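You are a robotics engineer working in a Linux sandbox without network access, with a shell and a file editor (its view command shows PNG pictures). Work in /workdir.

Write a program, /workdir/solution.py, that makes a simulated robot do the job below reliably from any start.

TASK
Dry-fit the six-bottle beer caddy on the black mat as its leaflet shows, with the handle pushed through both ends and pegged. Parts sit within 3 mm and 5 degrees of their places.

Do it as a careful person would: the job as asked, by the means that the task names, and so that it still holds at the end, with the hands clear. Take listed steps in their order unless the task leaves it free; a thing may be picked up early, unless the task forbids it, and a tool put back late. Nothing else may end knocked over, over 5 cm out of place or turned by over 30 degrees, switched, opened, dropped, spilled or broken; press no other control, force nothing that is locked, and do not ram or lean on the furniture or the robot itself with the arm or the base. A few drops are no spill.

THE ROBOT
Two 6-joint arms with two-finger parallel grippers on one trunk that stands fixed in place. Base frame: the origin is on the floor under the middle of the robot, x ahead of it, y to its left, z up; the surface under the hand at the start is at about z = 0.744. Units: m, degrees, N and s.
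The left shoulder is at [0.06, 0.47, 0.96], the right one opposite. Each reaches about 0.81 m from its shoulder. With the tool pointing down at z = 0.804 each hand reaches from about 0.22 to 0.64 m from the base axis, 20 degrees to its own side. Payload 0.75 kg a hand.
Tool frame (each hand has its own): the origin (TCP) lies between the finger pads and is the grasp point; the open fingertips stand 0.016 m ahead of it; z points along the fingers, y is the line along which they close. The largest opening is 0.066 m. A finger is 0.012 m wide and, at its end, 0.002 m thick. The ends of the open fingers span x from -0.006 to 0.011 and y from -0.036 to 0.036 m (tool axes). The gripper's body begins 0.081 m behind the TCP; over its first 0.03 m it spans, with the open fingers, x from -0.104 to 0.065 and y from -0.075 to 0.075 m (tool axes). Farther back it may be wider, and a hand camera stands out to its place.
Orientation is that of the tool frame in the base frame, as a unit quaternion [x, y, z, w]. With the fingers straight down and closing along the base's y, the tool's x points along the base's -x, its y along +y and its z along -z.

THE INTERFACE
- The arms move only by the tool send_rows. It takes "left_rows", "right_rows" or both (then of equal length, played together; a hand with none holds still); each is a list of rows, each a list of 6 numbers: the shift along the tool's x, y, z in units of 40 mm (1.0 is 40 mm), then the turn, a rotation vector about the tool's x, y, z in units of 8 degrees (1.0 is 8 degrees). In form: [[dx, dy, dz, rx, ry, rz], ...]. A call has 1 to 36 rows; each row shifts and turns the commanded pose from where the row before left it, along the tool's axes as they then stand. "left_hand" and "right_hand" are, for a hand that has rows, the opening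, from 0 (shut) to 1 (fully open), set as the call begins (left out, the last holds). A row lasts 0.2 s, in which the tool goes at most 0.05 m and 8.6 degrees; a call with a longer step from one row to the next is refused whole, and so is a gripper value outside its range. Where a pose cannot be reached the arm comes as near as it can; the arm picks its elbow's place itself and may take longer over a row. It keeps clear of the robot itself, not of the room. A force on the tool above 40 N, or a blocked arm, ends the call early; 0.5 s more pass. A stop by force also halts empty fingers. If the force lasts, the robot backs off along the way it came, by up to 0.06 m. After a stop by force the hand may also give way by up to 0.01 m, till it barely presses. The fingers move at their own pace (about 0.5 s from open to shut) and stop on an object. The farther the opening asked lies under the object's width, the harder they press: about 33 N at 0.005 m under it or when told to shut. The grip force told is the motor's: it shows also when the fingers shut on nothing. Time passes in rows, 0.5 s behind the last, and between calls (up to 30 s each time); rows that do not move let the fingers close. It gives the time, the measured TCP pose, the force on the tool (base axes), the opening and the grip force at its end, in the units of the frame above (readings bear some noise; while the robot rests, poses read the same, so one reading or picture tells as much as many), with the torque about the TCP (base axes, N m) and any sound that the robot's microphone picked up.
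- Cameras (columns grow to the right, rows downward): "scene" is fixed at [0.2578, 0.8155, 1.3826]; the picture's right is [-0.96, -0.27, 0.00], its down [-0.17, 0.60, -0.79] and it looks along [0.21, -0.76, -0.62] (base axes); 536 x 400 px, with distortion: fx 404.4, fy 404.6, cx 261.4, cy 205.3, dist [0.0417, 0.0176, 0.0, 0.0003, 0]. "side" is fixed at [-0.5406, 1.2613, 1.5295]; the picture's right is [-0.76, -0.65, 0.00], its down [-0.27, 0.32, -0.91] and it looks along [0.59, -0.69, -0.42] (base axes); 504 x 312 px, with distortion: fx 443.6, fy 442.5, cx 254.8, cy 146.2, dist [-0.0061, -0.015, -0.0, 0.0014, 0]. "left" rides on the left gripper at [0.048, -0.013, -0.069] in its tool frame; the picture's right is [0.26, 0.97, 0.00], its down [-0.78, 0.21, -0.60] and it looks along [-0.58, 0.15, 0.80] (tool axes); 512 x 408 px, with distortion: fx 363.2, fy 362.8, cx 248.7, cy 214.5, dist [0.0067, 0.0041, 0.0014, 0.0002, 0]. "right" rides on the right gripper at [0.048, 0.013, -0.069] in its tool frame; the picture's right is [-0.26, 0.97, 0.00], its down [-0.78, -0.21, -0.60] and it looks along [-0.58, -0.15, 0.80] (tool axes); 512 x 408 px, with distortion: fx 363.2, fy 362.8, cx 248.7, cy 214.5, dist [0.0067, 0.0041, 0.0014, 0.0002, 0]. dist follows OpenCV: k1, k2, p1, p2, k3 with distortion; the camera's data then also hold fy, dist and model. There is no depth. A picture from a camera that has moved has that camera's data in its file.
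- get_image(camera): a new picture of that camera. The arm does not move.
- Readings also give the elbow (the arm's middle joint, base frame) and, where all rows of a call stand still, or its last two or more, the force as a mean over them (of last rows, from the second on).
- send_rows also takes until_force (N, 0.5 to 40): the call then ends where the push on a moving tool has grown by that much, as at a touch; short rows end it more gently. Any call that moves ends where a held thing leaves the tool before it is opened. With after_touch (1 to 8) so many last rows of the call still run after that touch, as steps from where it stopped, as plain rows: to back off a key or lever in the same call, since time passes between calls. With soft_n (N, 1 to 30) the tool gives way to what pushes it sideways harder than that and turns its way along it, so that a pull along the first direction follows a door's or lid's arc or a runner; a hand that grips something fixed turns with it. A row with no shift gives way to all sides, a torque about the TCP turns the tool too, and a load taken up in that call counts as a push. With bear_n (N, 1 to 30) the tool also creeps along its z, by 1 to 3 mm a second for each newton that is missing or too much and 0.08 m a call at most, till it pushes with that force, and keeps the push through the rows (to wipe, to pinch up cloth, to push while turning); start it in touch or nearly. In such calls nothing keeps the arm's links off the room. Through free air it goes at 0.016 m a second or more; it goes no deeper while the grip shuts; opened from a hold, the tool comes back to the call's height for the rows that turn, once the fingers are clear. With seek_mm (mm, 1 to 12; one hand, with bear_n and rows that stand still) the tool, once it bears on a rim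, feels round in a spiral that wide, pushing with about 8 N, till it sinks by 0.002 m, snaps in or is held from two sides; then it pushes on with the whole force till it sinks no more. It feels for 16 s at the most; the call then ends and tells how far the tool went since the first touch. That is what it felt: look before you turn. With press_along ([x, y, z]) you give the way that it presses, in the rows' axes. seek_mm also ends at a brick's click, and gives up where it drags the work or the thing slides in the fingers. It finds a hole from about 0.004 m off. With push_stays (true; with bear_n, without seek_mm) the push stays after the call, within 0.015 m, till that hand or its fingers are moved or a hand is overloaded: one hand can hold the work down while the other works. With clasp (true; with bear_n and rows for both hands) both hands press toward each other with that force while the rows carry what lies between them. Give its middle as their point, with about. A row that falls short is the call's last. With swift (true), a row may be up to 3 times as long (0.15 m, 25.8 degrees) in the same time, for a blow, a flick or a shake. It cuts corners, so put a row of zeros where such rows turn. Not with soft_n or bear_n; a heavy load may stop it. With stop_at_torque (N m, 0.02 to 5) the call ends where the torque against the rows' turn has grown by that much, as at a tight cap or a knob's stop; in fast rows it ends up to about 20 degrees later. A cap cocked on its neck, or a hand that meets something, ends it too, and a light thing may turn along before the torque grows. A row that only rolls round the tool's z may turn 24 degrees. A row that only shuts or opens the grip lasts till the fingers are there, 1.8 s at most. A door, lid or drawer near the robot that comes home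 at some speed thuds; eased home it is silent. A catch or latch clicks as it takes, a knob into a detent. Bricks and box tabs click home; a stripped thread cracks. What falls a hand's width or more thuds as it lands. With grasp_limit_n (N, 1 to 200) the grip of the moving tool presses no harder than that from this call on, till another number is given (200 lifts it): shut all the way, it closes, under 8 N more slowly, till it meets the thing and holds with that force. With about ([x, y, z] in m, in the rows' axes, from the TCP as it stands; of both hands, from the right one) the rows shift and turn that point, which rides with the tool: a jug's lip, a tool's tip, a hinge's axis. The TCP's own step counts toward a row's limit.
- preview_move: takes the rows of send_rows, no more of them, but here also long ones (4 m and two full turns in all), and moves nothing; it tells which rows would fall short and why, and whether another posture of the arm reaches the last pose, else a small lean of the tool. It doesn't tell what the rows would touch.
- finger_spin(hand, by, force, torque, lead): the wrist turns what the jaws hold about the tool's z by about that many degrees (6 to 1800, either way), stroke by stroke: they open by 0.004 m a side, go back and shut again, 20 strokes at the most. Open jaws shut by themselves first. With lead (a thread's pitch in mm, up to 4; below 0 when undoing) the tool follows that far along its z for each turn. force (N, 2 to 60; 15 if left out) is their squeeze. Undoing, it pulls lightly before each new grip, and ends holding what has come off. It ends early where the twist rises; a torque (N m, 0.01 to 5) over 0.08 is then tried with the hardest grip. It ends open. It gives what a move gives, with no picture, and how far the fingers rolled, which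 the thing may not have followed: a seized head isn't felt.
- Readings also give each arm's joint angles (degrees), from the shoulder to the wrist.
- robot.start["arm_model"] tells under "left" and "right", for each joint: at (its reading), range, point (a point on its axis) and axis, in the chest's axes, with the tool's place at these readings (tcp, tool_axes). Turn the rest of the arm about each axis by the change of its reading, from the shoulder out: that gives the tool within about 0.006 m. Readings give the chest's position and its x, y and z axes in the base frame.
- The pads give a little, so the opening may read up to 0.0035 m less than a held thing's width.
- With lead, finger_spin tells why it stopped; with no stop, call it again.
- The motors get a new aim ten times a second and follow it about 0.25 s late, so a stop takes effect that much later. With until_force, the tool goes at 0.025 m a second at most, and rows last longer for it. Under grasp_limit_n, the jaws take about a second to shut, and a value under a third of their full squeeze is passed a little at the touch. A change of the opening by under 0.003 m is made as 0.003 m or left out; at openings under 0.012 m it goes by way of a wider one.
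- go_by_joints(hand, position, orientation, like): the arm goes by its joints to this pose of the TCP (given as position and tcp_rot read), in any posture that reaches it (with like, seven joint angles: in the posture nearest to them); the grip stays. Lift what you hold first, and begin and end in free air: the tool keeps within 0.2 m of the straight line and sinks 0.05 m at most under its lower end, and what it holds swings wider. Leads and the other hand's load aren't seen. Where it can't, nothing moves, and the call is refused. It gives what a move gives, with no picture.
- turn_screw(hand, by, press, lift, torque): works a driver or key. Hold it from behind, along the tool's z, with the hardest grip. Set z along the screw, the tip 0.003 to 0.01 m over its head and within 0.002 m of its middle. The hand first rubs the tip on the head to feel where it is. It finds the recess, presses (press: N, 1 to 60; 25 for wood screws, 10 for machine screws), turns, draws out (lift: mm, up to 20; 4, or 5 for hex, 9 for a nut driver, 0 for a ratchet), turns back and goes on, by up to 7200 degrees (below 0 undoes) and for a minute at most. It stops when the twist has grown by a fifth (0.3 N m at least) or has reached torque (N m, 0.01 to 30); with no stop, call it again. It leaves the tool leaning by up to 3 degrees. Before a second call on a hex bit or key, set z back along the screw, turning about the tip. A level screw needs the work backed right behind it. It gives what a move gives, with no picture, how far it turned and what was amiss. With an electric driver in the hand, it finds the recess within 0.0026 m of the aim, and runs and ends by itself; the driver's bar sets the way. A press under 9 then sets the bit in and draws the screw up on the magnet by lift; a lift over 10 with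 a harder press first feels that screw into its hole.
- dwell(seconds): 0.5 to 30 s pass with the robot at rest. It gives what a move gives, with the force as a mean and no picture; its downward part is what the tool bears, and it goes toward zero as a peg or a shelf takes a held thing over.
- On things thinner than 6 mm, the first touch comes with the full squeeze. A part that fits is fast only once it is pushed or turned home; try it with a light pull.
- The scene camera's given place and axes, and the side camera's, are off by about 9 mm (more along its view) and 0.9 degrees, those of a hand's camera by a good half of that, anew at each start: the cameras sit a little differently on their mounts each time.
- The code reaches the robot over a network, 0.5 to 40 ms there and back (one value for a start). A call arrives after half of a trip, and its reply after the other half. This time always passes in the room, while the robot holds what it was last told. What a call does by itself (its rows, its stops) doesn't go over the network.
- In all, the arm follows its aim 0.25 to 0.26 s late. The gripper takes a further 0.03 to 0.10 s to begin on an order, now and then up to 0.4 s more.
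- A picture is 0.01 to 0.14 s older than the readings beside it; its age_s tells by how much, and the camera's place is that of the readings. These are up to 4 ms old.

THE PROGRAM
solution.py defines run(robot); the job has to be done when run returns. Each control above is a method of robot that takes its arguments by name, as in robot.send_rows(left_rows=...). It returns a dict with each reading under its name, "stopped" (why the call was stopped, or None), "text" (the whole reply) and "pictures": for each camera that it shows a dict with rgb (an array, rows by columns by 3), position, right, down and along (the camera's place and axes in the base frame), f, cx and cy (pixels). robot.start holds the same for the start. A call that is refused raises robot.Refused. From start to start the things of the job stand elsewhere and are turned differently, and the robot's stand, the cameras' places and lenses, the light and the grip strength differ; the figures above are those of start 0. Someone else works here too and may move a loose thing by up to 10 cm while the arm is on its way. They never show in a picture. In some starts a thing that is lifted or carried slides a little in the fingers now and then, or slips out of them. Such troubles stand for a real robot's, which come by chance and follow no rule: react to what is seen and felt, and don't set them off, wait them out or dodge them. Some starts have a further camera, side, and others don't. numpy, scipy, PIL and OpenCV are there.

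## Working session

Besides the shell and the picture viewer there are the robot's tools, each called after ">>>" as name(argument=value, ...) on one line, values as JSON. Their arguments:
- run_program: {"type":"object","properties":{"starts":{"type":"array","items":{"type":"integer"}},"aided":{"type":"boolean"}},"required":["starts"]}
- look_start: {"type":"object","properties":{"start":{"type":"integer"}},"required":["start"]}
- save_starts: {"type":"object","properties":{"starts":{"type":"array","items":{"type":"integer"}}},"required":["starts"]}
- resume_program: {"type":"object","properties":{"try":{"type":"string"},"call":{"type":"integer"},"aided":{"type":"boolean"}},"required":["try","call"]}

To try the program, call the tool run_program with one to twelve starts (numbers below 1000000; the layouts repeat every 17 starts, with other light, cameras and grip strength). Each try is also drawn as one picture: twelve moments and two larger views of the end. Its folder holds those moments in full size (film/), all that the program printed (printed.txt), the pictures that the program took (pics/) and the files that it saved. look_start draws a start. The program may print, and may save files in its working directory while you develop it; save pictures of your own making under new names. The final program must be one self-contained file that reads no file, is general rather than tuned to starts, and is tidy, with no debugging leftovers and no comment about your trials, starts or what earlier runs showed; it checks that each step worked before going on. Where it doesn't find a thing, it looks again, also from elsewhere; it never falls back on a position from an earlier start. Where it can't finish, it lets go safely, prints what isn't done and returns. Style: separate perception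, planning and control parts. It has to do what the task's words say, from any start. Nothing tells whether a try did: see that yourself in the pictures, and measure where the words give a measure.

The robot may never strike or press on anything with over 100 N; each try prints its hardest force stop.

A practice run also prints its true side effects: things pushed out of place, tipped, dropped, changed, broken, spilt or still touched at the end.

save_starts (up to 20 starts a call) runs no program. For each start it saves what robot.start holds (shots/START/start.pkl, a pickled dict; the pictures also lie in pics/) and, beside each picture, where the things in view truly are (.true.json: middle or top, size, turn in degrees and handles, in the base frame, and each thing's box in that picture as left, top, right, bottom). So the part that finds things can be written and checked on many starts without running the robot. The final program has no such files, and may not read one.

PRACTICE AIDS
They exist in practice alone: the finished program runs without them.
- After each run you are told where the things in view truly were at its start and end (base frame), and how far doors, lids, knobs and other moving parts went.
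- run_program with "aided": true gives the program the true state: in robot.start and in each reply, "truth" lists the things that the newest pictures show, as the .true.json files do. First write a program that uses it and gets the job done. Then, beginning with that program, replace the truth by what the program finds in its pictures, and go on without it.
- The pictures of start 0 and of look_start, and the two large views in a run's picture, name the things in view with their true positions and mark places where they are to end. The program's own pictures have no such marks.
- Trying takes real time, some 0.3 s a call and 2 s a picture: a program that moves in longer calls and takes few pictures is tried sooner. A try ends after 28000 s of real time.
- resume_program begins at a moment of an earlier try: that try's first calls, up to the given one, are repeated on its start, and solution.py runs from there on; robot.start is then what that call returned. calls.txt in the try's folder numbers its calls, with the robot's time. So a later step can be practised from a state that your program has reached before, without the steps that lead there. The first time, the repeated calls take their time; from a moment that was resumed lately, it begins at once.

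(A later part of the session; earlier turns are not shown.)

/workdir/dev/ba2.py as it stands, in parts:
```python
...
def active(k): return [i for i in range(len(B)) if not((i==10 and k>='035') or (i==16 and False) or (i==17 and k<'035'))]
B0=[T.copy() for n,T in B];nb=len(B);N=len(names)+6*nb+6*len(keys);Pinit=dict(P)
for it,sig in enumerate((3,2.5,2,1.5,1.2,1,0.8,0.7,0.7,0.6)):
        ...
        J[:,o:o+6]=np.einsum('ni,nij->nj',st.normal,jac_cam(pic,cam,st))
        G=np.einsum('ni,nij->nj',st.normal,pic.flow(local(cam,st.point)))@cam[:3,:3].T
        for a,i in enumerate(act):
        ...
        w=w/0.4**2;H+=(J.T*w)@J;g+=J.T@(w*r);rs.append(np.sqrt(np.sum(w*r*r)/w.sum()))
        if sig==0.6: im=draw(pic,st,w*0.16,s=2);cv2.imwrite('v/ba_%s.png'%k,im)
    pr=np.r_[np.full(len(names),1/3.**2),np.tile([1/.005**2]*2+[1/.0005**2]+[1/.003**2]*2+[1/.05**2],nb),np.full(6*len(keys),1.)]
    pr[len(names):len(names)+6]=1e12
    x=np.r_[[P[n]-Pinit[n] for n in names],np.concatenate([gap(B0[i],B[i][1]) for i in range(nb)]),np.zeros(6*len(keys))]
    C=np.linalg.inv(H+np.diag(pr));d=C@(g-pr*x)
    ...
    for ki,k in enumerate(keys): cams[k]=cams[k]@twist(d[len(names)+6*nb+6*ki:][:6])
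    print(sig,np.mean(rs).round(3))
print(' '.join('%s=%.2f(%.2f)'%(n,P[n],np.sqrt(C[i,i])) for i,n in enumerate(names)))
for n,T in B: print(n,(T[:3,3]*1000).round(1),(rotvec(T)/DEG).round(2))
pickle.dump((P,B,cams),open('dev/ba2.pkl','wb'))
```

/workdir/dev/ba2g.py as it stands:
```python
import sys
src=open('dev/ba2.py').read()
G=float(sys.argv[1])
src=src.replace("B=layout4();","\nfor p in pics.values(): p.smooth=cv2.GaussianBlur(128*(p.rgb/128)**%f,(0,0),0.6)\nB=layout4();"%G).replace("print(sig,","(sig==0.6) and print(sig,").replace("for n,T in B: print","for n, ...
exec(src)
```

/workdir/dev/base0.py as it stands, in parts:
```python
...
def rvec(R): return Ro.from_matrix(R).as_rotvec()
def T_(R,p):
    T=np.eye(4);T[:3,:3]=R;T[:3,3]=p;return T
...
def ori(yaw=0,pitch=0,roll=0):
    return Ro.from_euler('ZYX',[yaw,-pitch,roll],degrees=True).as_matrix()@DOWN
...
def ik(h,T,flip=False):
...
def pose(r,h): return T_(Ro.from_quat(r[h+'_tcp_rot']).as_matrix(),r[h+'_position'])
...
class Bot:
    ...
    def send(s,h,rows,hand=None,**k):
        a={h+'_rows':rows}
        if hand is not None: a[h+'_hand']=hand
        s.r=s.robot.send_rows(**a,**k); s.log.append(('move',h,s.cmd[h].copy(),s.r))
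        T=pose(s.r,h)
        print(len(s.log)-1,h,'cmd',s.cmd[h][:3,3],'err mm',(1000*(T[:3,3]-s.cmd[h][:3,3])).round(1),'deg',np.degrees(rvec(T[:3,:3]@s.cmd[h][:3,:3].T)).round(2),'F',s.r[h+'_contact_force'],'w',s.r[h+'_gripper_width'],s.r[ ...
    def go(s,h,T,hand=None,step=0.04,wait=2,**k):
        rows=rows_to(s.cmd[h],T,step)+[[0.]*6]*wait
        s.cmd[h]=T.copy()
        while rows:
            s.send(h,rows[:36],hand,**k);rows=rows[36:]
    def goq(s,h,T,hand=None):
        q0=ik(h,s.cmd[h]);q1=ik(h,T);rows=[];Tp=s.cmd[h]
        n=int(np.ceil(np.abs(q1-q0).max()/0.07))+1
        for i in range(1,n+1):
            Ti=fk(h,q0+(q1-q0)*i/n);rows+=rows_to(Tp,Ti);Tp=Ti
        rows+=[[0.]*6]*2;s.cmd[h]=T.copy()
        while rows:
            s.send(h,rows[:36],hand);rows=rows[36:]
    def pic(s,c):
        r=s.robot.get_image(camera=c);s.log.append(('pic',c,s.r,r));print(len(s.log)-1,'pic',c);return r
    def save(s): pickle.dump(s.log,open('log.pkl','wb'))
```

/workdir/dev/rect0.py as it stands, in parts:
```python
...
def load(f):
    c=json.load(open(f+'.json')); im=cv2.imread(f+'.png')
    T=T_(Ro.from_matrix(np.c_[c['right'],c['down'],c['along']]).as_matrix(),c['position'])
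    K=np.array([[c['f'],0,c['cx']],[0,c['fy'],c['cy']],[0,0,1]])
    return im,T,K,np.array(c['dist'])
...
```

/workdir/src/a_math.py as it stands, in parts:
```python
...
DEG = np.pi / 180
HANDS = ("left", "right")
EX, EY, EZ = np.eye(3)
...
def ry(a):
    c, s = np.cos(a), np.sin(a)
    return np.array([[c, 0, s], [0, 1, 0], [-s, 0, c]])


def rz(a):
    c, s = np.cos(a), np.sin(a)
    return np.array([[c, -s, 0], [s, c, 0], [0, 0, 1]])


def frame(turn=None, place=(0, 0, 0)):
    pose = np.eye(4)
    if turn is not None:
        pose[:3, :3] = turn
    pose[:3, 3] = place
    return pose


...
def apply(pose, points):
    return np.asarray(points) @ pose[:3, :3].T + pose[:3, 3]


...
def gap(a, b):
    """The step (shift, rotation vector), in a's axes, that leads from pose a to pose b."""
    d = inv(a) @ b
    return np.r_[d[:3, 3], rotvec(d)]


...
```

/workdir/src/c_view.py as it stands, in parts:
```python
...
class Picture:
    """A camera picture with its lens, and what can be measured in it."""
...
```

View /workdir/v/a.png

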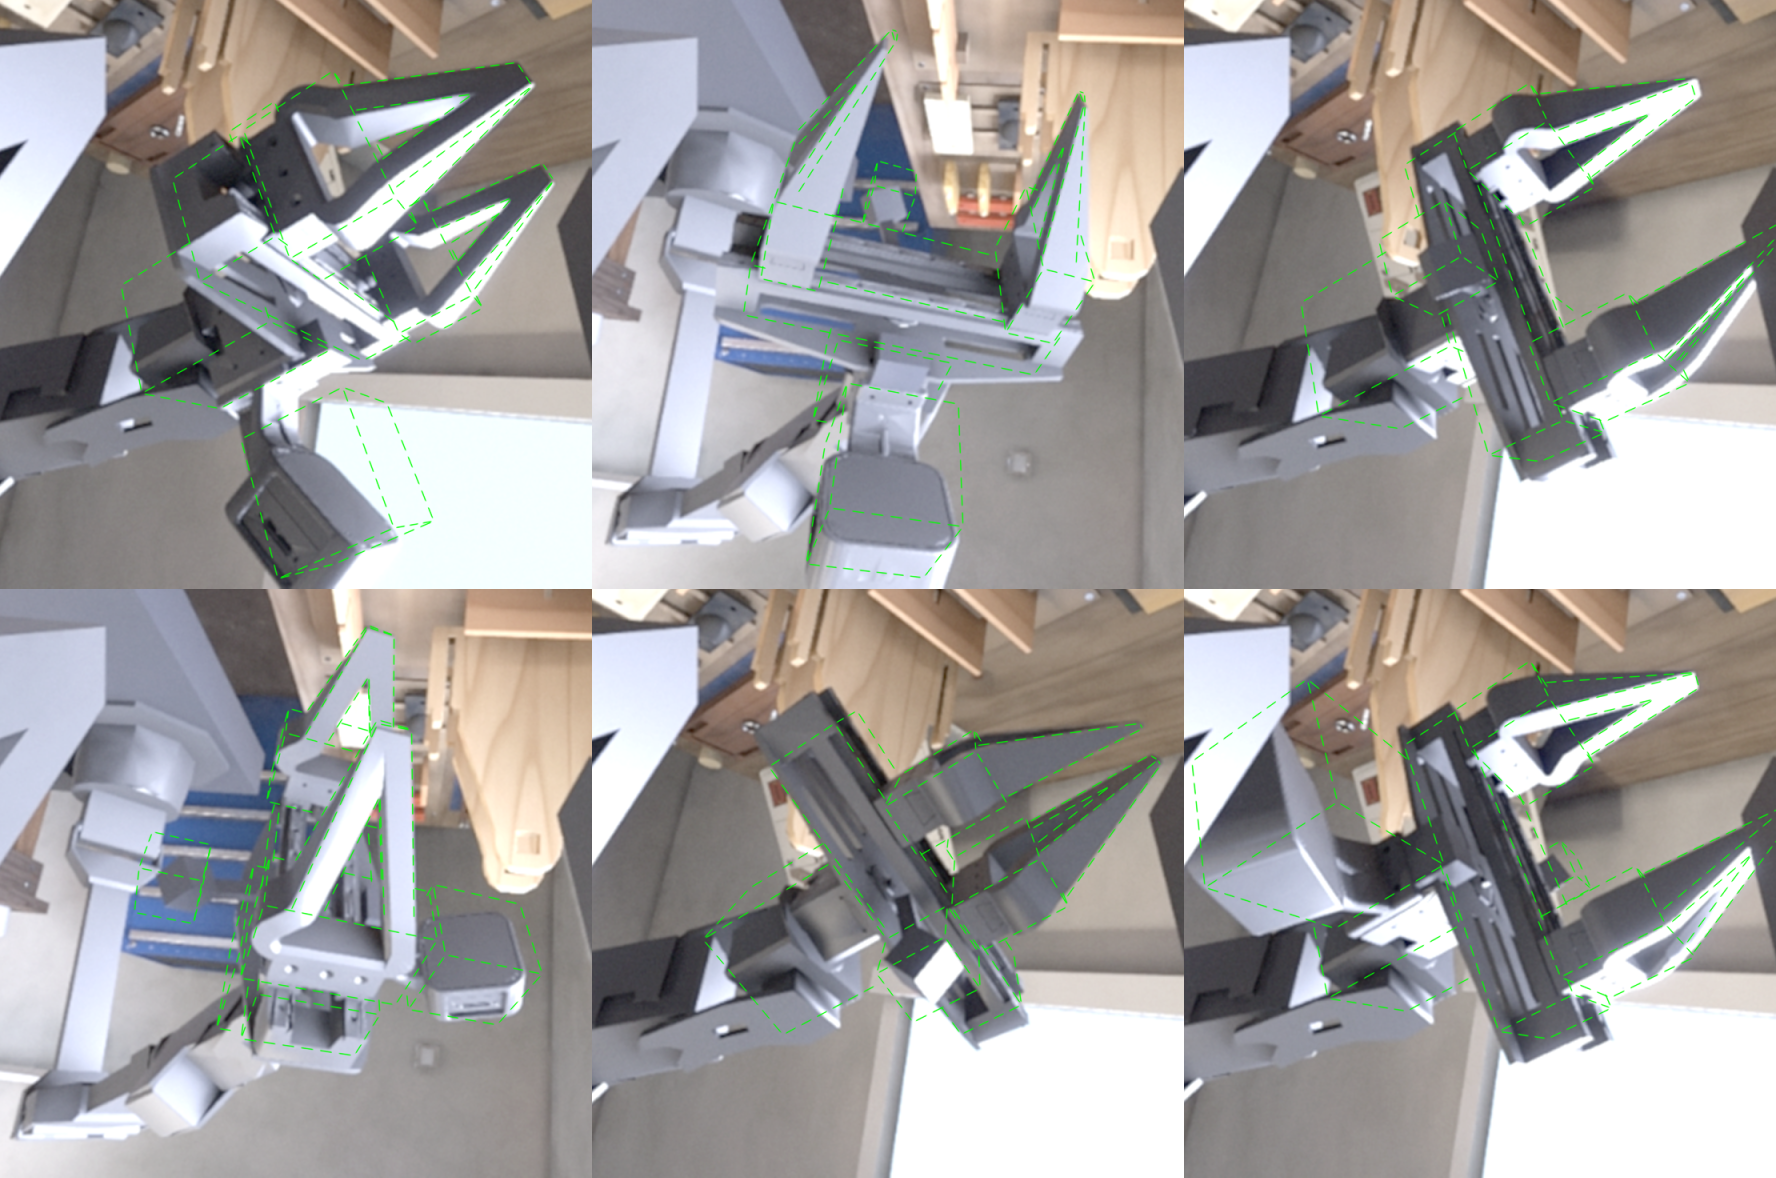

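```bash
cd /workdir && cat > dev/an3.py <<'EOF'
exec(open('dev/ba.py').read().split("if __name__")[0])
import importlib.util
B0={};exec(open('dev/base0.py').read(),B0)
np.set_printoptions(precision=2,suppress=True,linewidth=170)
P,B,cams=pickle.load(open('dev/ba2_1.0.pkl','rb'));log=pickle.load(open('runs/004_start4/log.pkl','rb'))
files=[os.path.basename(f)[:-4] for f in sorted(glob.glob('runs/004_start4/pics/*.png')) if '000_' not in f]
pics=[e for e in log if e[0]=='pic'];assert len(pics)==len(files)
SH,SG=B0['SH'],B0['SG']
def chain(h,q):
    q=q*SG[h];R1=rz(q[0]);R2=R1@ry(q[1]);e=SH[h]+R2@[.0595,0,.3];R3=R2@ry(q[2]);w=e+R3@[0,0,.3];R4=R3@rz(q[3]);R5=R4@ry(q[4]);R6=R5@rz(q[5])
    ax=np.array([EZ,R1[:,1],R2[:,1],R3[:,2],R4[:,1],R5[:,2]])*SG[h][:,None];pt=np.array([SH[h],SH[h],e,w,w,w]);T=frame(R6,w+R6[:,2]*.1997)
    ms=[(2,.79,SH[h]+R2@[.02,0,.2]),(3,.32,e+R3@[0,0,.1]),(4,.41,e+R3@[0,0,.25]),(5,.115,w+R5[:,2]*.045),(6,.84,apply(T,[-.012,0,-.105]))]
    tau=np.array([sum(ax[j]@np.cross(p-pt[j],[0,0,-9.81*m]) for k,m,p in ms if k>j) for j in range(6)])
    return T,ax,pt,tau
for h in HANDS:
    rows=[]
    for f,e in zip(files,pics):
        if e[1]!=h or f not in cams: continue
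        r=e[2];q=np.radians(np.delete(r[h+'_joint angles'],2));T,ax,pt,tau=chain(h,q);pic=Picture(e[3]['pictures'][h]);Tt=B0['pose'](r,h)
        g=gap(pic.told,cams[f]);Rc=pic.told[:3,:3]
        J=np.vstack([Rc.T@np.cross(ax,pic.told[:3,3]-pt).T,Rc.T@ax.T])
        rows.append((f,q,tau,g,J,gap(T,Tt),pic.told))
    U=np.array([1e-3]*3+[DEG]*3)
    print(h,'fk vs told',np.abs(np.array([r[5] for r in rows])/U).max(0))
    def fit(name,feat,sd):
        A=np.vstack([np.hstack([np.eye(6),feat(r)]) for r in rows]);y=np.concatenate([r[3] for r in rows]);W=np.tile(1/np.array([.0006]*3+[.2*DEG]*3)**2,len(rows))
        x=np.linalg.solve((A.T*W)@A+np.diag(1/np.r_[.004,.004,.008,[.5*DEG]*3,sd]**2),A.T@(W*y));res=(y-A@x).reshape(-1,6)/U
        print(name,'rms',np.sqrt((res**2).mean(0)),'mount',x[:6]/U,'\n   par',x[6:]/DEG);return x,res
    fit('off',lambda r:r[4],[2*DEG]*6)
    fit('off+comp',lambda r:np.hstack([r[4],r[4]*r[2]]),[2*DEG]*6+[1*DEG]*6)
    x,res=fit('off+sign',lambda r:np.hstack([r[4],r[4]*np.tanh(r[2]/.05)]),[2*DEG]*6+[1*DEG]*6)
    fit('off+gain',lambda r:np.hstack([r[4],r[4]*r[1]]),[2*DEG]*6+[1*DEG]*6)
    x,res=fit('off+comp+sign',lambda r:np.hstack([r[4],r[4]*r[2],r[4]*np.tanh(r[2]/.05)]),[2*DEG]*6+[1*DEG]*12)
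    for r in rows: print(r[0],(r[1]/DEG).round(0),r[2],np.linalg.solve(r[4],r[3]-x[:6])/DEG)
EOF
python dev/an3.py
```

```text
left fk vs told [0.52 0.39 0.56 0.07 0.09 0.12]
off rms [2.49 1.99 1.41 0.46 0.47 0.28] mount [ 1.75  4.47 14.48  0.02 -0.26 -0.12] 
   par [ 0.25 -1.07  2.08  0.95 -2.73  0.83]
off+comp rms [2.47 2.07 1.15 0.43 0.46 0.26] mount [ 1.76  4.27 14.63  0.11 -0.23 -0.09] 
   par [ 0.25 -1.89  3.22  1.   -2.71  0.83  0.    0.08 -0.3   0.85  0.52 -0.91]
off+sign rms [2.42 2.   1.43 0.46 0.43 0.31] mount [ 1.75  4.47 14.53  0.06 -0.25 -0.13] 
   par [ 0.26 -0.9   1.74  0.91 -2.8   0.79  0.   -0.23  0.43  0.02  0.06 -0.46]
off+gain rms [2.1  1.55 1.17 0.47 0.43 0.33] mount [ 1.14  3.32 15.74  0.22 -0.17 -0.13] 
   par [-0.37 -1.34  2.92  0.96 -2.38  0.68  0.77 -0.04 -0.77 -0.33 -0.29 -0.24]
off+comp+sign rms [2.38 2.05 1.07 0.44 0.36 0.29] mount [ 1.99  4.34 14.03  0.26 -0.19 -0.08] 
   par [ 0.27 -1.56  2.61  0.94 -2.93  0.81  0.    0.09 -0.28  2.93  0.24  0.23  0.   -0.39  0.65 -0.61  0.1  -0.45]
004_left [41. 51. 33. 20. 92. 37.] [ 0.   10.02  4.25 -0.23  0.14  0.03] [ 0.36 -2.16  4.26  0.46 -4.29  0.32]
007_left [ 50.  57.  38. -30.  81. -67.] [ 0.   10.31  4.22  0.33  0.08 -0.02] [ 0.46 -2.25  4.65  1.05 -3.89  2.43]
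010_left [29. 62. 40. 28. 79. 22.] [ 0.   10.43  4.13 -0.33  0.05  0.04] [ 0.08 -2.21  4.58  0.95 -4.54 -0.33]
025_left [ 28.  62.  34.   2. 101.   3.] [ 0.   10.24  3.94 -0.02 -0.16  0.  ] [ 0.03 -3.12  6.36  1.04 -5.42  0.56]
028_left [ 21.  44.  75.   8.  64. -76.] [ 0.    8.95  3.64 -0.18 -0.01  0.01] [ 0.06 -1.71  3.22  1.21 -3.92  0.52]
032_left [34. 62. 39. -1. 89. 72.] [ 0.   10.22  3.94  0.1  -0.12 -0.02] [-0.1  -2.41  5.03  1.11 -4.6   0.74]
035_left [45. 36. 88.  1. 88.  8.] [ 0.    7.77  3.07 -0.   -0.36 -0.01] [ 0.41 -0.73  1.48  1.42 -2.97  0.74]
037_left [ 53.  64.  33.   4. 119.   9.] [ 0.   10.05  3.7  -0.04 -0.4  -0.  ] [ 0.32 -2.51  5.16  1.63 -5.09  0.82]
040_left [ 49.  49.  38.  32. 100.  62.] [ 0.    9.73  4.05 -0.37 -0.06  0.01] [ 0.5   0.03 -0.1   0.66 -1.94  1.54]
043_left [ 54.  53.  40.   6.  45. -56.] [ 0.   10.6   4.72 -0.14  0.59 -0.05] [ 0.57 -1.87  3.6   0.27 -4.41  1.77]
045_left [ 59.  67.  38. -31.  34. -44.] [ 0.   11.05  4.62  0.15  0.51 -0.07] [ 0.65 -0.49  0.49 -0.18 -0.88  1.62]
048_left [ 35.  21.  73.   1. 108.   2.] [ 0.    7.29  3.89 -0.01 -0.23  0.  ] [ 0.04 -0.92  1.16  1.26 -2.25  0.58]
right fk vs told [0.41 0.42 0.64 0.17 0.17 0.16]
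off rms [0.6  0.6  0.56 0.11 0.14 0.13] mount [ 3.95 -7.82  4.79 -0.15  0.19 -0.01] 
   par [ 0.53 -0.18  0.44 -1.09 -1.2  -0.72]
off+comp rms [0.57 0.36 0.51 0.12 0.15 0.14] mount [ 3.97 -8.07  4.88 -0.09  0.18 -0.01] 
   par [ 0.52 -0.25  0.69 -1.1  -1.22 -0.71  0.    0.01 -0.08 -0.07 -0.22 -0.11]
off+sign rms [0.58 0.58 0.51 0.12 0.14 0.13] mount [ 3.9  -7.78  4.76 -0.16  0.17 -0.02] 
   par [ 0.54 -0.14  0.36 -1.04 -1.25 -0.73  0.   -0.03  0.09  0.07 -0.08  0.04]
off+gain rms [0.44 0.52 0.5  0.14 0.15 0.13] mount [ 3.62 -7.6   5.27 -0.19  0.16 -0.02] 
   par [ 0.52 -0.25  0.52 -1.04 -1.38 -0.73  0.13  0.06 -0.02 -0.18  0.15  0.01]
off+comp+sign rms [0.53 0.37 0.51 0.11 0.16 0.13] mount [ 4.01 -8.11  4.86 -0.07  0.19  0.  ] 
   par [ 0.52 -0.2   0.57 -1.12 -1.23 -0.7   0.    0.01 -0.09 -0.25 -0.42 -0.02  0.   -0.05  0.14  0.03  0.08 -0.14]
051_right [ 52.  62.  36.   6. 116.  14.] [ 0.    9.99  3.7  -0.07 -0.38 -0.  ] [ 0.53 -0.41  0.86 -0.74 -1.44 -0.75]
054_right [ 40.  -2. 134.   2.  46.  26.] [0.   4.12 3.16 0.02 0.11 0.  ] [ 0.35 -0.02  0.37 -0.9  -1.32 -1.04]
056_right [ 61.  10. 144. -61.  36.  90.] [ 0.    4.23  2.04  0.21 -0.29 -0.03] [ 0.83 -0.39  0.66 -1.35 -1.12 -0.15]
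059_right [ 15. -23. 128.   3.  63.  -4.] [ 0.    2.8   4.28 -0.04  0.28  0.  ] [ 0.45 -0.17  0.24 -1.33 -1.1  -0.65]
061_right [-30. -11. 117.  23.  75. -90.] [ 0.    3.83  3.98 -0.39 -0.03  0.  ] [ 0.52 -0.03  0.07 -1.15 -1.07 -0.74]
064_right [ -33.   43.   67.   34.  103. -126.] [ 0.    8.72  3.45 -0.48 -0.46  0.01] [ 0.47 -0.25  0.56 -1.03 -1.16 -0.76]
066_right [ -22.   37.   92.   37.   89. -134.] [ 0.    7.59  2.79 -0.43 -0.55  0.01] [ 0.58 -0.21  0.63 -0.98 -1.2  -0.63]
068_right [ -19.   37.   95.   32.   75. -129.] [ 0.    7.55  2.76 -0.37 -0.45  0.01] [ 0.44 -0.33  0.7  -0.88 -1.4  -1.11]
071_right [ -19.   33.   73.   39.  101. -114.] [ 0.    8.15  3.62 -0.56 -0.37  0.01] [ 0.47 -0.27  0.6  -0.92 -1.18 -0.69]
073_right [-23.  -5. 101.  25.  84. -84.] [ 0.    4.69  4.12 -0.44 -0.    0.01] [ 0.63 -0.12  0.2  -1.14 -1.17 -0.54]
076_right [ 13.  17.  57.   6. 123.   0.] [ 0.    6.85  3.83 -0.07 -0.14  0.01] [ 0.46 -0.24  0.43 -1.36 -1.25 -0.85]
```

```bash
cd /workdir && python - <<'EOF'
s=open('dev/ba2.py').read()
s=s.replace("N=len(names)+6*nb+6*len(keys);","N=len(names)+6*nb+6*len(keys)+6;")
s=s.replace("        G=np.einsum","        oo=N-6+3*('right' in k);J[:,oo]=np.sum(st.normal*(st.pixel-pic.centre),1)/pic.focal[0];J[:,oo+1:oo+3]=st.normal\n        G=np.einsum")
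s=s.replace("np.full(6*len(keys),1.)]","np.full(6*len(keys),1.),[.01]*6]").replace("np.zeros(6*len(keys))]","np.zeros(6*len(keys)+6)]")
s=s.replace("    print(sig,np.mean(rs).round(3))","    for k in keys: oo=N-6+3*('right' in k);pics[k].focal+=d[oo];pics[k].centre+=d[oo+1:oo+3]\n    print(sig,np.mean(rs).round(3),pics[keys[0]].focal,pics[keys[0]].centre,pics[keys[-1]].focal,pics[keys[-1]].centre)").replace("if sig==0.6: im","if 0: im").replace("dev/ba2.pkl","dev/ba3.pkl").replace("for n,T in B: print","for n,T in B[9:16]: print")
open('dev/ba3.py','w').write(s)
EOF
python dev/ba3.py; grep -o '"f": [0-9.]*, "cx": [0-9.]*, "cy": [0-9.]*' runs/004_start4/pics/000_{left,right}.json shots/{1,2,3}/pics/000_{left,right}.json
```

```text
3 1.123 [364.204 363.804] [249.195 215.254] [362.462 362.062] [248.218 215.486]
2.5 0.89 [364.854 364.454] [249.188 215.66 ] [362.094 361.694] [247.933 215.197]
2 0.734 [365.24 364.84] [249.446 215.838] [361.996 361.596] [248.024 214.916]
1.5 0.629 [366.088 365.688] [249.789 215.988] [361.836 361.436] [248.518 214.412]
1.2 0.572 [366.513 366.113] [250.049 215.992] [361.876 361.476] [248.731 214.193]
1 0.523 [366.776 366.376] [249.94 216.04] [362.073 361.673] [248.584 214.019]
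0.8 0.473 [367.01 366.61] [250.184 216.098] [362.012 361.612] [248.475 214.002]
0.7 0.431 [367.134 366.734] [250.282 216.236] [362.055 361.655] [248.389 214.245]
0.7 0.424 [367.318 366.918] [250.234 216.313] [362.362 361.962] [248.336 214.356]
0.6 0.4 [367.312 366.912] [250.147 216.379] [362.412 362.012] [248.248 214.47 ]
mx=111.82(0.02) mw=6.17(0.01) ml=40.47(0.04) gw=3.28(0.02) so=79.57(0.03) si=72.55(0.04) sb=11.52(0.09) le=89.23(0.06) po=89.53(0.05) ptop=104.30(0.07) pc=2.04(0.08) pci=1.92(0.08) sc=1.63(0.13) bi=63.62(0.05) bz=105.26(0.20) nx=27.80(0.12) nz=206.08(0.37) ax=27.32(0.11) az=221.81(0.34) bx=21.21(0.10) bz2=234.34(0.12) hw=9.67(0.04) h0=206.45(0.07) h1=225.82(0.07) lx=35.86(0.03) lsw=3.46(0.02) lsb=41.05(0.07) lc=2.02(0.05) lbc=3.08(0.16) ssw=4.00(0.06) sst=35.88(0.14) ab=105.36(0.03) att=2.90(0.01) rx=112.14(0.04) rhx=6.70(0.03) ry0=-5.44(0.04) ry1=5.60(0.04) hl=151.34(0.10) hx=128.98(0.11) hr=4.04(0.06) mat_x=154.73(0.05) mat_y=107.60(0.10)
handle [292.2 -29.6 761.6] [  0.21   0.06 -86.46]
slat [418.7 185.7 763.2] [ 0.14  0.01 -0.09]
slat [418.8 228.1 763.2] [ 0.11  0.06 -0.1 ]
slat [418.9 270.7 763. ] [-0.11  0.17 -0.06]
slat [419.  313.2 763.1] [ 0.63  0.27 -0.03]
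slat [419.1 355.6 762.9] [ 0.52 -0.05 -0.37]
slat [421.3 398.2 762.8] [ 0.19 -0.02 -0.27]
runs/004_start4/pics/000_left.json:"f": 363.2, "cx": 248.7, "cy": 214.5
runs/004_start4/pics/000_right.json:"f": 363.2, "cx": 248.7, "cy": 214.5
shots/1/pics/000_left.json:"f": 363.2, "cx": 248.7, "cy": 214.5
shots/1/pics/000_right.json:"f": 363.2, "cx": 248.7, "cy": 214.5
shots/2/pics/000_left.json:"f": 363.2, "cx": 248.7, "cy": 214.5
shots/2/pics/000_right.json:"f": 363.2, "cx": 248.7, "cy": 214.5
shots/3/pics/000_left.json:"f": 363.2, "cx": 248.7, "cy": 214.5
shots/3/pics/000_right.json:"f": 363.2, "cx": 248.7, "cy": 214.5
```

```bash
cd /workdir && cat > dev/an4.py <<'EOF'
exec(open('dev/base0.py').read())
np.set_printoptions(precision=2,suppress=True,linewidth=170)
log=pickle.load(open('runs/005_start4/log.pkl','rb'))
L=log[46:]
q0=None
for i,e in enumerate(L):
    if e[0]!='move':continue
    qc=np.degrees(ik('left',e[2]));qm=np.degrees(ik('left',pose(e[3],'left')))
    if q0 is None:q0=qc;print(q0)
    if i<60 or 108<i<136 or i>160: print(i,round(e[3]['clock'],1),qc-q0,qm-q0,np.array(e[3]['left_contact_force']))
print(L[5][3]['text'])
EOF
python dev/an4.py
```

```text
[41.08 23.97 84.77 -0.07 36.26  0.12]
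0 108.4 [0. 0. 0. 0. 0. 0.] [-0.22  1.2  -0.23  0.72  0.25 -0.41] [ 9.6 -6.8 -4.1]
1 109.3 [ 1.  0. -0.  0. -0. -0.] [ 0.82  1.16 -0.1   0.47  0.09 -0.39] [ 7.6 -6.  -4. ]
2 110.2 [ 2.  0.  0.  0.  0. -0.] [ 1.84  1.06 -0.01  0.24  0.16 -0.25] [ 4.3 -3.9 -4.8]
3 111.1 [ 1.8  0.  -0.  -0.   0.   0. ] [ 1.8   1.05 -0.06  0.5   0.2  -0.56] [ 8.4 -7.2 -2.1]
4 112.0 [ 1.6  0.   0.   0.  -0.   0. ] [ 1.71  1.06 -0.01  0.57 -0.11 -0.58] [ 12.2 -11.6  -1.6]
5 112.9 [ 1.4  0.  -0.  -0.   0.  -0. ] [ 1.68  1.03  0.01  0.27  0.06 -0.31] [ 2.  -1.9 -5.6]
6 113.8 [ 1.2  0.  -0.  -0.  -0.  -0. ] [ 1.36  1.03 -0.04  0.49  0.09 -0.24] [ 4.4 -5.5 -3.9]
7 114.7 [ 1.  0. -0.  0. -0. -0.] [ 1.1   1.03 -0.06  0.73  0.11 -0.64] [ 4.4 -4.9 -5.1]
8 115.6 [ 0.8 -0.   0.  -0.  -0.   0. ] [ 1.    0.97 -0.05  0.35  0.24 -0.24] [ 2.7 -2.  -4.2]
9 116.5 [ 0.6  0.   0.  -0.  -0.   0. ] [ 0.76  0.97 -0.13  0.45  0.49 -0.5 ] [ 5.2 -5.1 -5.2]
10 117.4 [ 0.4  0.  -0.  -0.  -0.   0. ] [ 0.48  0.97 -0.12  0.59  0.12 -0.65] [ 9.7 -9.3 -1.7]
11 118.3 [ 0.2  0.   0.  -0.  -0.  -0. ] [ 0.29  0.96 -0.16  0.72  0.25 -0.69] [ 7.3 -7.1 -2.9]
12 119.2 [0. 0. 0. 0. 0. 0.] [ 0.28  0.91 -0.05  0.43  0.24 -0.25] [ 1.7 -1.2 -4.5]
13 120.1 [-0.2 -0.   0.  -0.  -0.   0. ] [-0.08  0.93 -0.2   0.54  0.39 -0.57] [ 1.7 -3.2 -3.9]
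14 121.0 [-0.4 -0.   0.  -0.   0.   0. ] [-0.27  0.89 -0.22  0.58  0.48 -0.47] [ 0.  -1.2 -3.5]
15 122.0 [-0.2 -0.   0.  -0.  -0.   0. ] [-0.3   0.85 -0.18  0.5   0.46 -0.22] [ 1.3  0.3 -4.5]
16 122.8 [0. 0. 0. 0. 0. 0.] [-0.03  0.82 -0.11  0.07  0.37  0.2 ] [ 4.3 -3.  -3.7]
17 123.8 [ 0.2  0.   0.  -0.  -0.  -0. ] [ 0.08  0.79 -0.1   0.09  0.38  0.02] [ 2.8 -2.1 -4.3]
18 124.7 [ 0.4  0.  -0.  -0.  -0.   0. ] [ 0.33  0.85 -0.24  0.14  0.54  0.13] [ 1.5 -0.9 -4.4]
19 125.6 [ 0.6  0.   0.  -0.  -0.   0. ] [ 0.32  0.8  -0.26  0.86  0.59 -0.59] [ 6.7 -5.5 -1.3]
20 126.5 [ 0.8 -0.   0.  -0.  -0.   0. ] [ 0.4   0.77 -0.15  1.01  0.49 -0.72] [ 6.2 -5.7 -1.6]
21 127.4 [ 1.  0. -0.  0. -0. -0.] [ 0.69  0.74 -0.12  0.97  0.42 -0.56] [ 2.1 -1.2 -3.9]
22 128.3 [ 1.2  0.  -0.  -0.  -0.  -0. ] [ 0.91  0.73 -0.2   0.77  0.56 -0.59] [ 2.5 -2.6 -3.4]
23 129.2 [ 1.4  0.  -0.  -0.   0.  -0. ] [ 1.21  0.71 -0.09  0.55  0.48 -0.26] [ 0.3  0.7 -4.7]
24 130.1 [ 1.6  0.   0.   0.  -0.   0. ] [ 1.53  0.7  -0.22  0.2   0.64  0.  ] [ 2.1 -0.9 -4. ]
25 131.0 [-1.  0.  0.  0. -0. -0.] [-1.26  0.69 -0.26  0.35  0.6  -0.23] [ 0.1 -0.5 -4.4]
26 131.9 [-1.  1.  0. -0. -0. -0.] [-1.27  0.7  -0.01  0.42 -0.2  -0.21] [ 5.5 -3.6  3.7]
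27 132.8 [-1.  2. -0.  0. -0. -0.] [-1.21  1.18  0.24  0.48 -0.27 -0.49] [ 2.3 -1.9  6.2]
28 133.7 [-1.  3.  0.  0. -0. -0.] [-1.06  2.32  0.15  0.37 -0.05 -0.11] [ 2.7 -0.6  5.1]
29 134.6 [-1.   2.8  0.  -0.  -0.  -0. ] [-1.03  2.41  0.15  0.23 -0.    0.02] [-5.6  3.7  0.5]
30 135.6 [-1.   2.6 -0.  -0.  -0.  -0. ] [-1.01  2.44  0.08  0.28  0.52  0.04] [-3.4  3.5  0.8]
31 136.5 [-1.   2.4 -0.  -0.  -0.  -0. ] [-0.99  2.44  0.1   0.2   0.4   0.11] [-6.3  5.  -1.1]
32 137.4 [-1.   2.2 -0.  -0.  -0.   0. ] [-1.03  2.43  0.1   0.29  0.13 -0.03] [ 3.3 -2.3  0.9]
33 138.3 [-1.  2. -0.  0. -0. -0.] [-1.03  2.43  0.09  0.29  0.15 -0.03] [ 3.  -1.2 -1.7]
34 139.2 [-1.   1.8 -0.   0.  -0.   0. ] [-1.02  2.35  0.26  0.29  0.06 -0.02] [ 0.5  0.1 -4.3]
35 140.1 [-1.   1.6  0.   0.  -0.  -0. ] [-1.09  2.42  0.    0.63  0.44 -0.25] [ 4.7 -3.1 -2.7]
36 141.0 [-1.   1.4  0.   0.  -0.  -0. ] [-1.09  2.34  0.15  0.7   0.09 -0.35] [ 2.6 -2.6 -5. ]
37 141.9 [-1.   1.2  0.  -0.  -0.   0. ] [-1.01  2.32  0.19  0.22  0.06  0.04] [ 6.1 -5.4 -4.1]
38 142.8 [-1.  1.  0. -0. -0. -0.] [-1.01  2.26  0.15  0.28  0.26  0.01] [ 4.5 -2.8 -7. ]
39 143.7 [-1.   0.8  0.   0.  -0.   0. ] [-1.03  1.8   0.18  0.3   0.05  0.04] [ 9.6 -9.3 -2.6]
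40 144.6 [-1.   0.6  0.  -0.  -0.  -0. ] [-1.01  1.8   0.1   0.16  0.26  0.15] [ 1.7 -1.4 -6.9]
41 145.5 [-1.   0.8  0.   0.  -0.   0. ] [-1.03  1.72  0.15  0.3   0.16  0.04] [ 2.7 -2.5 -2.7]
42 146.4 [-1.  1.  0. -0. -0. -0.] [-1.06  1.78  0.04  0.38 -0.06 -0.08] [ 4.8 -2.1 -3.2]
43 147.3 [-1.   1.2  0.  -0.  -0.   0. ] [-1.06  1.77  0.02  0.38 -0.03 -0.08] [ 4.2 -3.4 -0.7]
44 148.2 [-1.   1.4  0.   0.  -0.  -0. ] [-1.06  1.76  0.01  0.38 -0.02 -0.08] [-0.8  1.4 -2.7]
45 149.1 [-1.   1.6  0.   0.  -0.  -0. ] [-1.06  1.76  0.01  0.38 -0.02 -0.08] [ 1.5 -1.2 -0.1]
46 150.0 [-1.   1.8 -0.   0.  -0.   0. ] [-1.03  1.74  0.04  0.36 -0.03 -0.04] [-6.5  5.7 -0.7]
47 150.9 [-1.  2. -0.  0. -0. -0.] [-1.03  1.74  0.04  0.36 -0.03 -0.04] [-3.6  4.5  1. ]
48 151.8 [-1.   2.2 -0.  -0.  -0.   0. ] [-1.01  1.89 -0.06  0.34 -0.04 -0.38] [-5.2  3.7  0.9]
49 152.7 [-1.   2.4 -0.  -0.  -0.  -0. ] [-1.02  1.9   0.01  0.46  0.13 -0.42] [-1.6 -0.3  3.7]
50 153.6 [-1.   2.6 -0.  -0.  -0.  -0. ] [-0.94  2.05  0.09  0.57 -0.06 -0.31] [-3.1  1.5  2.5]
51 154.5 [-1.  0. -0. -0. -0. -0.] [-1.02  1.36  0.02  0.75  0.2  -0.53] [ 3.8 -3.6 -5.6]
52 155.4 [-1.  0.  1. -0. -0. -0.] [-1.02  1.26  0.69  0.71 -0.14 -0.51] [ 12.2 -10.   -2.9]
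53 156.3 [-1.  0.  2. -0. -0. -0.] [-1.03  1.18  1.28  0.4   0.11 -0.47] [12.7 -9.2 -1.4]
54 157.2 [-1.  0.  3. -0. -0. -0.] [-1.03  1.12  2.72  0.63 -0.08 -0.5 ] [ 12.  -11.3  -3.3]
55 158.1 [-1.   0.   2.8 -0.  -0.  -0. ] [-1.05  1.12  2.66  0.78  0.18 -0.62] [ 8.2 -5.5 -4.1]
56 159.0 [-1.   0.   2.6 -0.  -0.  -0. ] [-1.08  1.06  2.72  0.62  0.13 -0.65] [ 9.1 -6.3 -4.2]
57 159.9 [-1.   0.   2.4 -0.  -0.  -0. ] [-1.06  1.08  2.63  0.49  0.35 -0.55] [ 0.3  0.7 -7.7]
58 160.8 [-1.   0.   2.2  0.  -0.  -0. ] [-0.99  1.03  2.58  0.32 -0.04 -0.3 ] [ 7.1 -6.  -4.1]
59 161.7 [-1.  0.  2. -0. -0. -0.] [-1.03  1.06  2.4   0.64  0.18 -0.66] [-1.   0.3 -7.2]
109 206.8 [-1.   0.  -0.   0.   2.4 -0. ] [-1.    0.39 -0.05  0.65  2.6  -0.32] [ 4.4 -2.4  1. ]
110 207.8 [-1.   0.  -0.  -0.   2.2 -0. ] [-0.98  0.43 -0.15  0.57  2.56 -0.25] [ 3.  -3.   0.4]
111 208.7 [-1.  0. -0.  0.  2. -0.] [-1.    0.39 -0.05  0.7   2.36 -0.35] [-2.3  1.9 -1.9]
112 209.6 [-1.   0.  -0.   0.   1.8 -0. ] [-0.99  0.38 -0.07  0.59  2.15 -0.31] [-1.4  2.1 -0.6]
113 210.5 [-1.   0.  -0.  -0.   1.6 -0. ] [-0.99  0.39 -0.13  0.64  1.96 -0.34] [ 0.8  0.  -0.2]
114 211.4 [-1.   0.  -0.   0.   1.4  0. ] [-1.    0.37 -0.1   0.71  1.67 -0.44] [ 3.  -2.5  0.6]
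115 212.3 [-1.   0.  -0.  -0.   1.2 -0. ] [-1.02  0.41 -0.18  0.73  1.72 -0.47] [-2.3  1.7 -1.3]
116 213.2 [-1.  0. -0. -0.  1. -0.] [-0.98  0.39 -0.16  0.54  1.46 -0.25] [ 0.8  0.1 -0.8]
117 214.1 [-1.   0.  -0.  -0.   0.8 -0. ] [-0.95  0.36 -0.12  0.51  1.46 -0.2 ] [-3.2  3.5 -1.6]
118 215.0 [-1.   0.  -0.  -0.   0.6 -0. ] [-0.96  0.38 -0.2   0.52  1.52 -0.21] [-3.9  2.7 -1.8]
119 215.9 [-1.   0.  -0.  -0.   0.8 -0. ] [-0.98  0.34 -0.11  0.65  1.33 -0.32] [-1.6  2.4 -0.5]
120 216.8 [-1.  0. -0. -0.  1. -0.] [-1.02  0.35 -0.18  0.75  1.12 -0.45] [ 5.6 -4.7  1.3]
121 217.7 [-1.   0.  -0.  -0.   1.2 -0. ] [-1.01  0.36 -0.12  0.68  0.94 -0.4 ] [ 7.9 -7.8  2.6]
122 218.6 [-1.   0.  -0.   0.   1.4  0. ] [-0.96  0.4  -0.16  0.24  1.55 -0.16] [-1.1  1.9 -1.1]
123 219.5 [-1.   0.  -0.  -0.   1.6 -0. ] [-1.    0.4  -0.16  0.27  1.55 -0.21] [ 5.8 -4.3  2. ]
124 220.4 [-1.   0.  -0.   0.   1.8 -0. ] [-1.04  0.33 -0.06  0.64  1.82 -0.43] [ 4.7 -3.9 -0.4]
125 221.3 [-1.  0. -0.  0.  2. -0.] [-1.04  0.33 -0.06  0.64  1.82 -0.43] [ 4.1 -2.9 -1.7]
126 222.2 [-1.   0.  -0.  -0.   2.2 -0. ] [-0.97  0.3   0.12  0.48  1.81 -0.27] [ 8.7 -7.6  1.8]
127 223.1 [-1.   0.  -0.   0.   2.4 -0. ] [-1.02  0.27  0.16  0.78  1.99 -0.46] [ 2.1 -2.5 -1.1]
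128 224.0 [-1.   0.  -0.   0.   2.6 -0. ] [-0.99  0.4  -0.12  0.41  2.89 -0.23] [ 1.3  0.5 -2. ]
129 224.9 [-1.  0. -0.  0.  0. -0.] [-0.98  0.27  0.15  0.26  0.36 -0.16] [ 2.4 -1.  -0.9]
130 225.8 [-1.  0. -0.  0. -0.  1.] [-0.98  0.35 -0.02  0.36  0.31  0.66] [ 0.  -1.9 -1.3]
131 226.7 [-1.  0. -0.  0. -0.  2.] [-0.95  0.31  0.06  0.08  0.17  2.11] [ 0.2 -0.2 -0.1]
132 227.6 [-1.  0. -0. -0. -0.  3.] [-0.95  0.31  0.05  0.36  0.18  2.57] [ 1.4 -2.   0. ]
133 228.5 [-1.   0.  -0.   0.  -0.   2.8] [-0.95  0.31  0.05  0.36  0.18  2.57] [ 2.  -1.3 -0.2]
134 229.4 [-1.   0.  -0.   0.  -0.   2.6] [-0.96  0.32  0.02  0.37  0.21  2.56] [-1.5  1.1 -0.8]
135 230.3 [-1.   0.  -0.   0.  -0.   2.4] [-0.95  0.32 -0.01  0.36  0.23  2.57] [-7.   4.3 -2.9]
clock: 112.9
left_position: [0.4815, 0.0798, 0.9395]
left_tcp_rot: [0.349, 0.89, -0.107, 0.271]
left_contact_force: [2.0, -1.9, -5.6]
left_moment: [-0.3, -0.14, 0.02]
left_gripper_width: 0.0657
left_grip_force: 0.1
left_joint angles: [42.8, 25.0, 0.0, 84.7, 0.1, 36.4, -0.1]
left_elbow: [0.1928, 0.3472, 1.207]
right_position: [0.2492, -0.2991, 1.0979]
right_tcp_rot: [0.004, 1.0, 0.004, -0.002]
right_contact_force: [2.2, 3.1, 1.0]
right_moment: [0.07, -0.01, -0.03]
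right_gripper_width: 0.0127
right_grip_force: 0.1
right_joint angles: [41.8, -19.4, 0.0, 102.7, 0.4, 96.6, 42.3]
right_elbow: [0.0281, -0.499, 1.263]
left joints allow a turn about the tool's z of: [170.0, -170.0]
chest position: [0.0, -0.0002, 0.96]
chest axes: [[1.0, 0.0, 0.0], [0.0, 1.0, 0.0], [0.0, 0.0, 1.0]]
```

```bash
cd /workdir && cat > dev/an5.py <<'EOF'
exec(open('dev/base0.py').read())
np.set_printoptions(precision=2,suppress=True,linewidth=170)
L=pickle.load(open('runs/005_start4/log.pkl','rb'))[46:]
E=np.array([np.r_[1000*(pose(e[3],'left')[:3,3]-e[2][:3,3]),np.degrees(rvec(pose(e[3],'left')[:3,:3]@e[2][:3,:3].T))] for e in L if e[0]=='move'])
for a in range(0,156,26): print(a,E[a:a+26].mean(0),E[a:a+26].std(0),np.diff(E[a:a+26],axis=0).std(0))
print(E[130:])
EOF
python dev/an5.py
cat > dev/ex3.py <<'EOF'
def run(robot):
    b=Bot(robot)
    T=T_(ori(0,30),[0.52,-0.11,0.95])
    b.goq('right',T,hand=0.3)
    for i in range(8): b.send('right',[[0.]*6])
    for i in range(4): b.send('right',[[0.]*6]*5)
    for i in range(20):
        T=T.copy();T[2,3]-=0.002;b.go('right',T,wait=0)
    for i in range(20):
        T=T.copy();T[2,3]+=0.002;b.go('right',T,wait=0)
    for ax in (0,1):
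      for s in (1,-1):
        for i in range(12):
            T=T.copy();T[ax,3]+=0.001*s;b.go('right',T,wait=0)
    for i in range(6):
        T=T.copy();T[2,3]-=0.01;b.go('right',T,wait=0,step=0.002)
    b.save()
    print(robot.preview_move(right_rows=[[0,0,3.,0,0,0]]))
EOF
sed -i "s/^        print(len(s.log)-1,h,'cmd'/        0 and print(len(s.log)-1,h,'cmd'/" dev/base0.py; cat dev/base0.py dev/ex3.py > solution.py
```

```text
0 [-0.88 -0.11 -8.88  0.54  1.01 -0.1 ] [1.14 1.43 1.4  0.12 0.1  0.25] [0.74 0.75 0.27 0.14 0.11 0.15]
26 [-0.8   0.25 -3.73  0.08  0.54  0.08] [0.83 0.61 6.75 0.47 0.6  0.11] [0.5  0.42 4.28 0.32 0.39 0.09]
52 [-1.11 -0.44 -9.17  0.39  0.97 -0.24] [1.5  1.36 3.11 0.37 0.37 0.14] [0.94 0.86 1.89 0.2  0.26 0.1 ]
78 [-1.25 -0.05 -6.36  0.27  0.81 -0.01] [0.41 0.65 1.37 0.2  0.17 0.13] [0.52 0.6  0.19 0.21 0.16 0.14]
104 [-1.08 -0.79 -3.53  0.05  0.62 -0.08] [0.65 0.49 0.58 0.19 0.23 0.05] [0.48 0.49 0.44 0.2  0.16 0.05]
130 [-0.99 -0.4  -3.13  0.06  0.52 -0.02] [0.56 0.27 0.47 0.15 0.16 0.17] [0.49 0.36 0.24 0.15 0.13 0.24]
[[-1.3  -0.2  -4.    0.3   0.58 -0.19]
 [-1.1   0.   -3.9   0.25  0.51  0.06]
 [-1.4  -0.4  -3.8   0.27  0.48 -0.28]
 [-1.4  -0.4  -3.8   0.18  0.55 -0.12]
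 [-1.3  -0.4  -3.7   0.1   0.62  0.05]
 [-1.3  -0.5  -3.6   0.01  0.7   0.21]
 [-1.3  -0.5  -3.5   0.04  0.69 -0.07]
 [-1.2  -0.5  -3.2  -0.08  0.66  0.1 ]
 [-1.3  -0.4  -3.3   0.11  0.56 -0.05]
 [-1.3  -0.4  -3.3  -0.05  0.66 -0.02]
 [-1.3  -0.4  -3.2  -0.14  0.73  0.14]
 [-1.6  -0.2  -3.4  -0.04  0.7  -0.  ]
 [-1.5  -0.3  -3.2  -0.12  0.77  0.16]
 [-0.4  -0.4  -2.6  -0.06  0.41  0.18]
 [-0.4  -0.4  -2.6  -0.15  0.48  0.35]
 [-0.4  -0.4  -2.6  -0.01  0.35 -0.06]
 [-0.3  -0.5  -2.6   0.08  0.28 -0.22]
 [ 0.1  -0.1  -2.6   0.16  0.28  0.13]
 [ 0.1  -0.1  -2.6   0.36  0.17 -0.  ]
 [-0.3  -1.2  -2.3  -0.17  0.2  -0.11]
 [-1.2  -0.9  -3.1  -0.1   0.52 -0.2 ]
 [-1.   -0.4  -3.    0.07  0.57 -0.11]
 [-0.9  -0.3  -2.9   0.13  0.51 -0.17]
 [-0.9  -0.4  -2.8   0.21  0.43 -0.33]
 [-0.5   0.1  -2.7   0.2   0.36  0.24]
 [-2.3  -0.9  -3.    0.02  0.67 -0.19]
 [-1.7  -1.5  -1.7  -0.08  0.71 -0.22]
 [-1.1  -1.4  -1.4  -0.08  0.71 -0.22]
 [-0.9  -1.5  -1.1  -0.15  0.62 -0.11]]
```

>>> run_program(starts=[4])

```text
start 4: the program ran to its end; ended at 87 s after 108 calls; force stops 0; side effects: none; picture: runs/006_start4/film.png
truly, at the start (base frame, m): caddy floor middle [0.552, -0.002, 0.751], turned -90.0 degrees; end panel middle [0.505, -0.332, 0.874], turned 0.0 degrees; pale slat middle [0.419, 0.395, 0.763], turned 0.0 degrees; red slat middle [0.419, 0.227, 0.763], turned 0.0 degrees; pale slat middle [0.419, 0.311, 0.763], turned 0.0 degrees; top rail middle [0.35, -0.002, 0.757], turned -90.0 degrees; short divider middle [0.505, -0.207, 0.781], turned 0.0 degrees; handle peg middle [0.567, 0.271, 0.772], turned -176.0 degrees; end panel middle [0.505, -0.395, 0.874], turned 0.0 degrees; pale slat middle [0.419, 0.353, 0.763], turned 0.0 degrees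; red slat middle [0.419, 0.185, 0.763], turned 0.0 degrees; pale slat middle [0.419, 0.269, 0.763], turned 0.0 degrees; top rail middle [0.412, -0.002, 0.757], turned -90.0 degrees; short divider middle [0.505, -0.267, 0.781], turned 0.0 degrees; handle peg middle [0.59, 0.177, 0.77], turned 119.0 degrees; long divider middle [0.335, -0.292, 0.786], turned -90.0 degrees
truly, at the end (base frame, m): caddy floor middle [0.552, -0.002, 0.751], turned -90.0 degrees; end panel middle [0.505, -0.332, 0.874], turned 0.0 degrees; pale slat middle [0.419, 0.395, 0.763], turned 0.0 degrees; red slat middle [0.419, 0.227, 0.763], turned 0.0 degrees; pale slat middle [0.419, 0.311, 0.763], turned 0.0 degrees; top rail middle [0.35, -0.002, 0.757], turned -90.0 degrees; short divider middle [0.505, -0.207, 0.781], turned 0.0 degrees; handle peg middle [0.567, 0.271, 0.772], turned -176.0 degrees; end panel middle [0.505, -0.395, 0.874], turned 0.0 degrees; pale slat middle [0.419, 0.353, 0.763], turned 0.0 degrees; red slat middle [0.419, 0.185, 0.763], turned 0.0 degrees; pale slat middle [0.419, 0.269, 0.763], turned 0.0 degrees; top rail middle [0.412, -0.002, 0.757], turned -90.0 degrees; short divider middle [0.505, -0.267, 0.781], turned 0.0 degrees; handle peg middle [0.59, 0.177, 0.77], turned 119.0 degrees; long divider middle [0.335, -0.292, 0.786], turned -90.0 degrees
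{'stopped': None, 'text': 'every row is in reach', 'every row is in reach': '', 'pictures': {}}
```

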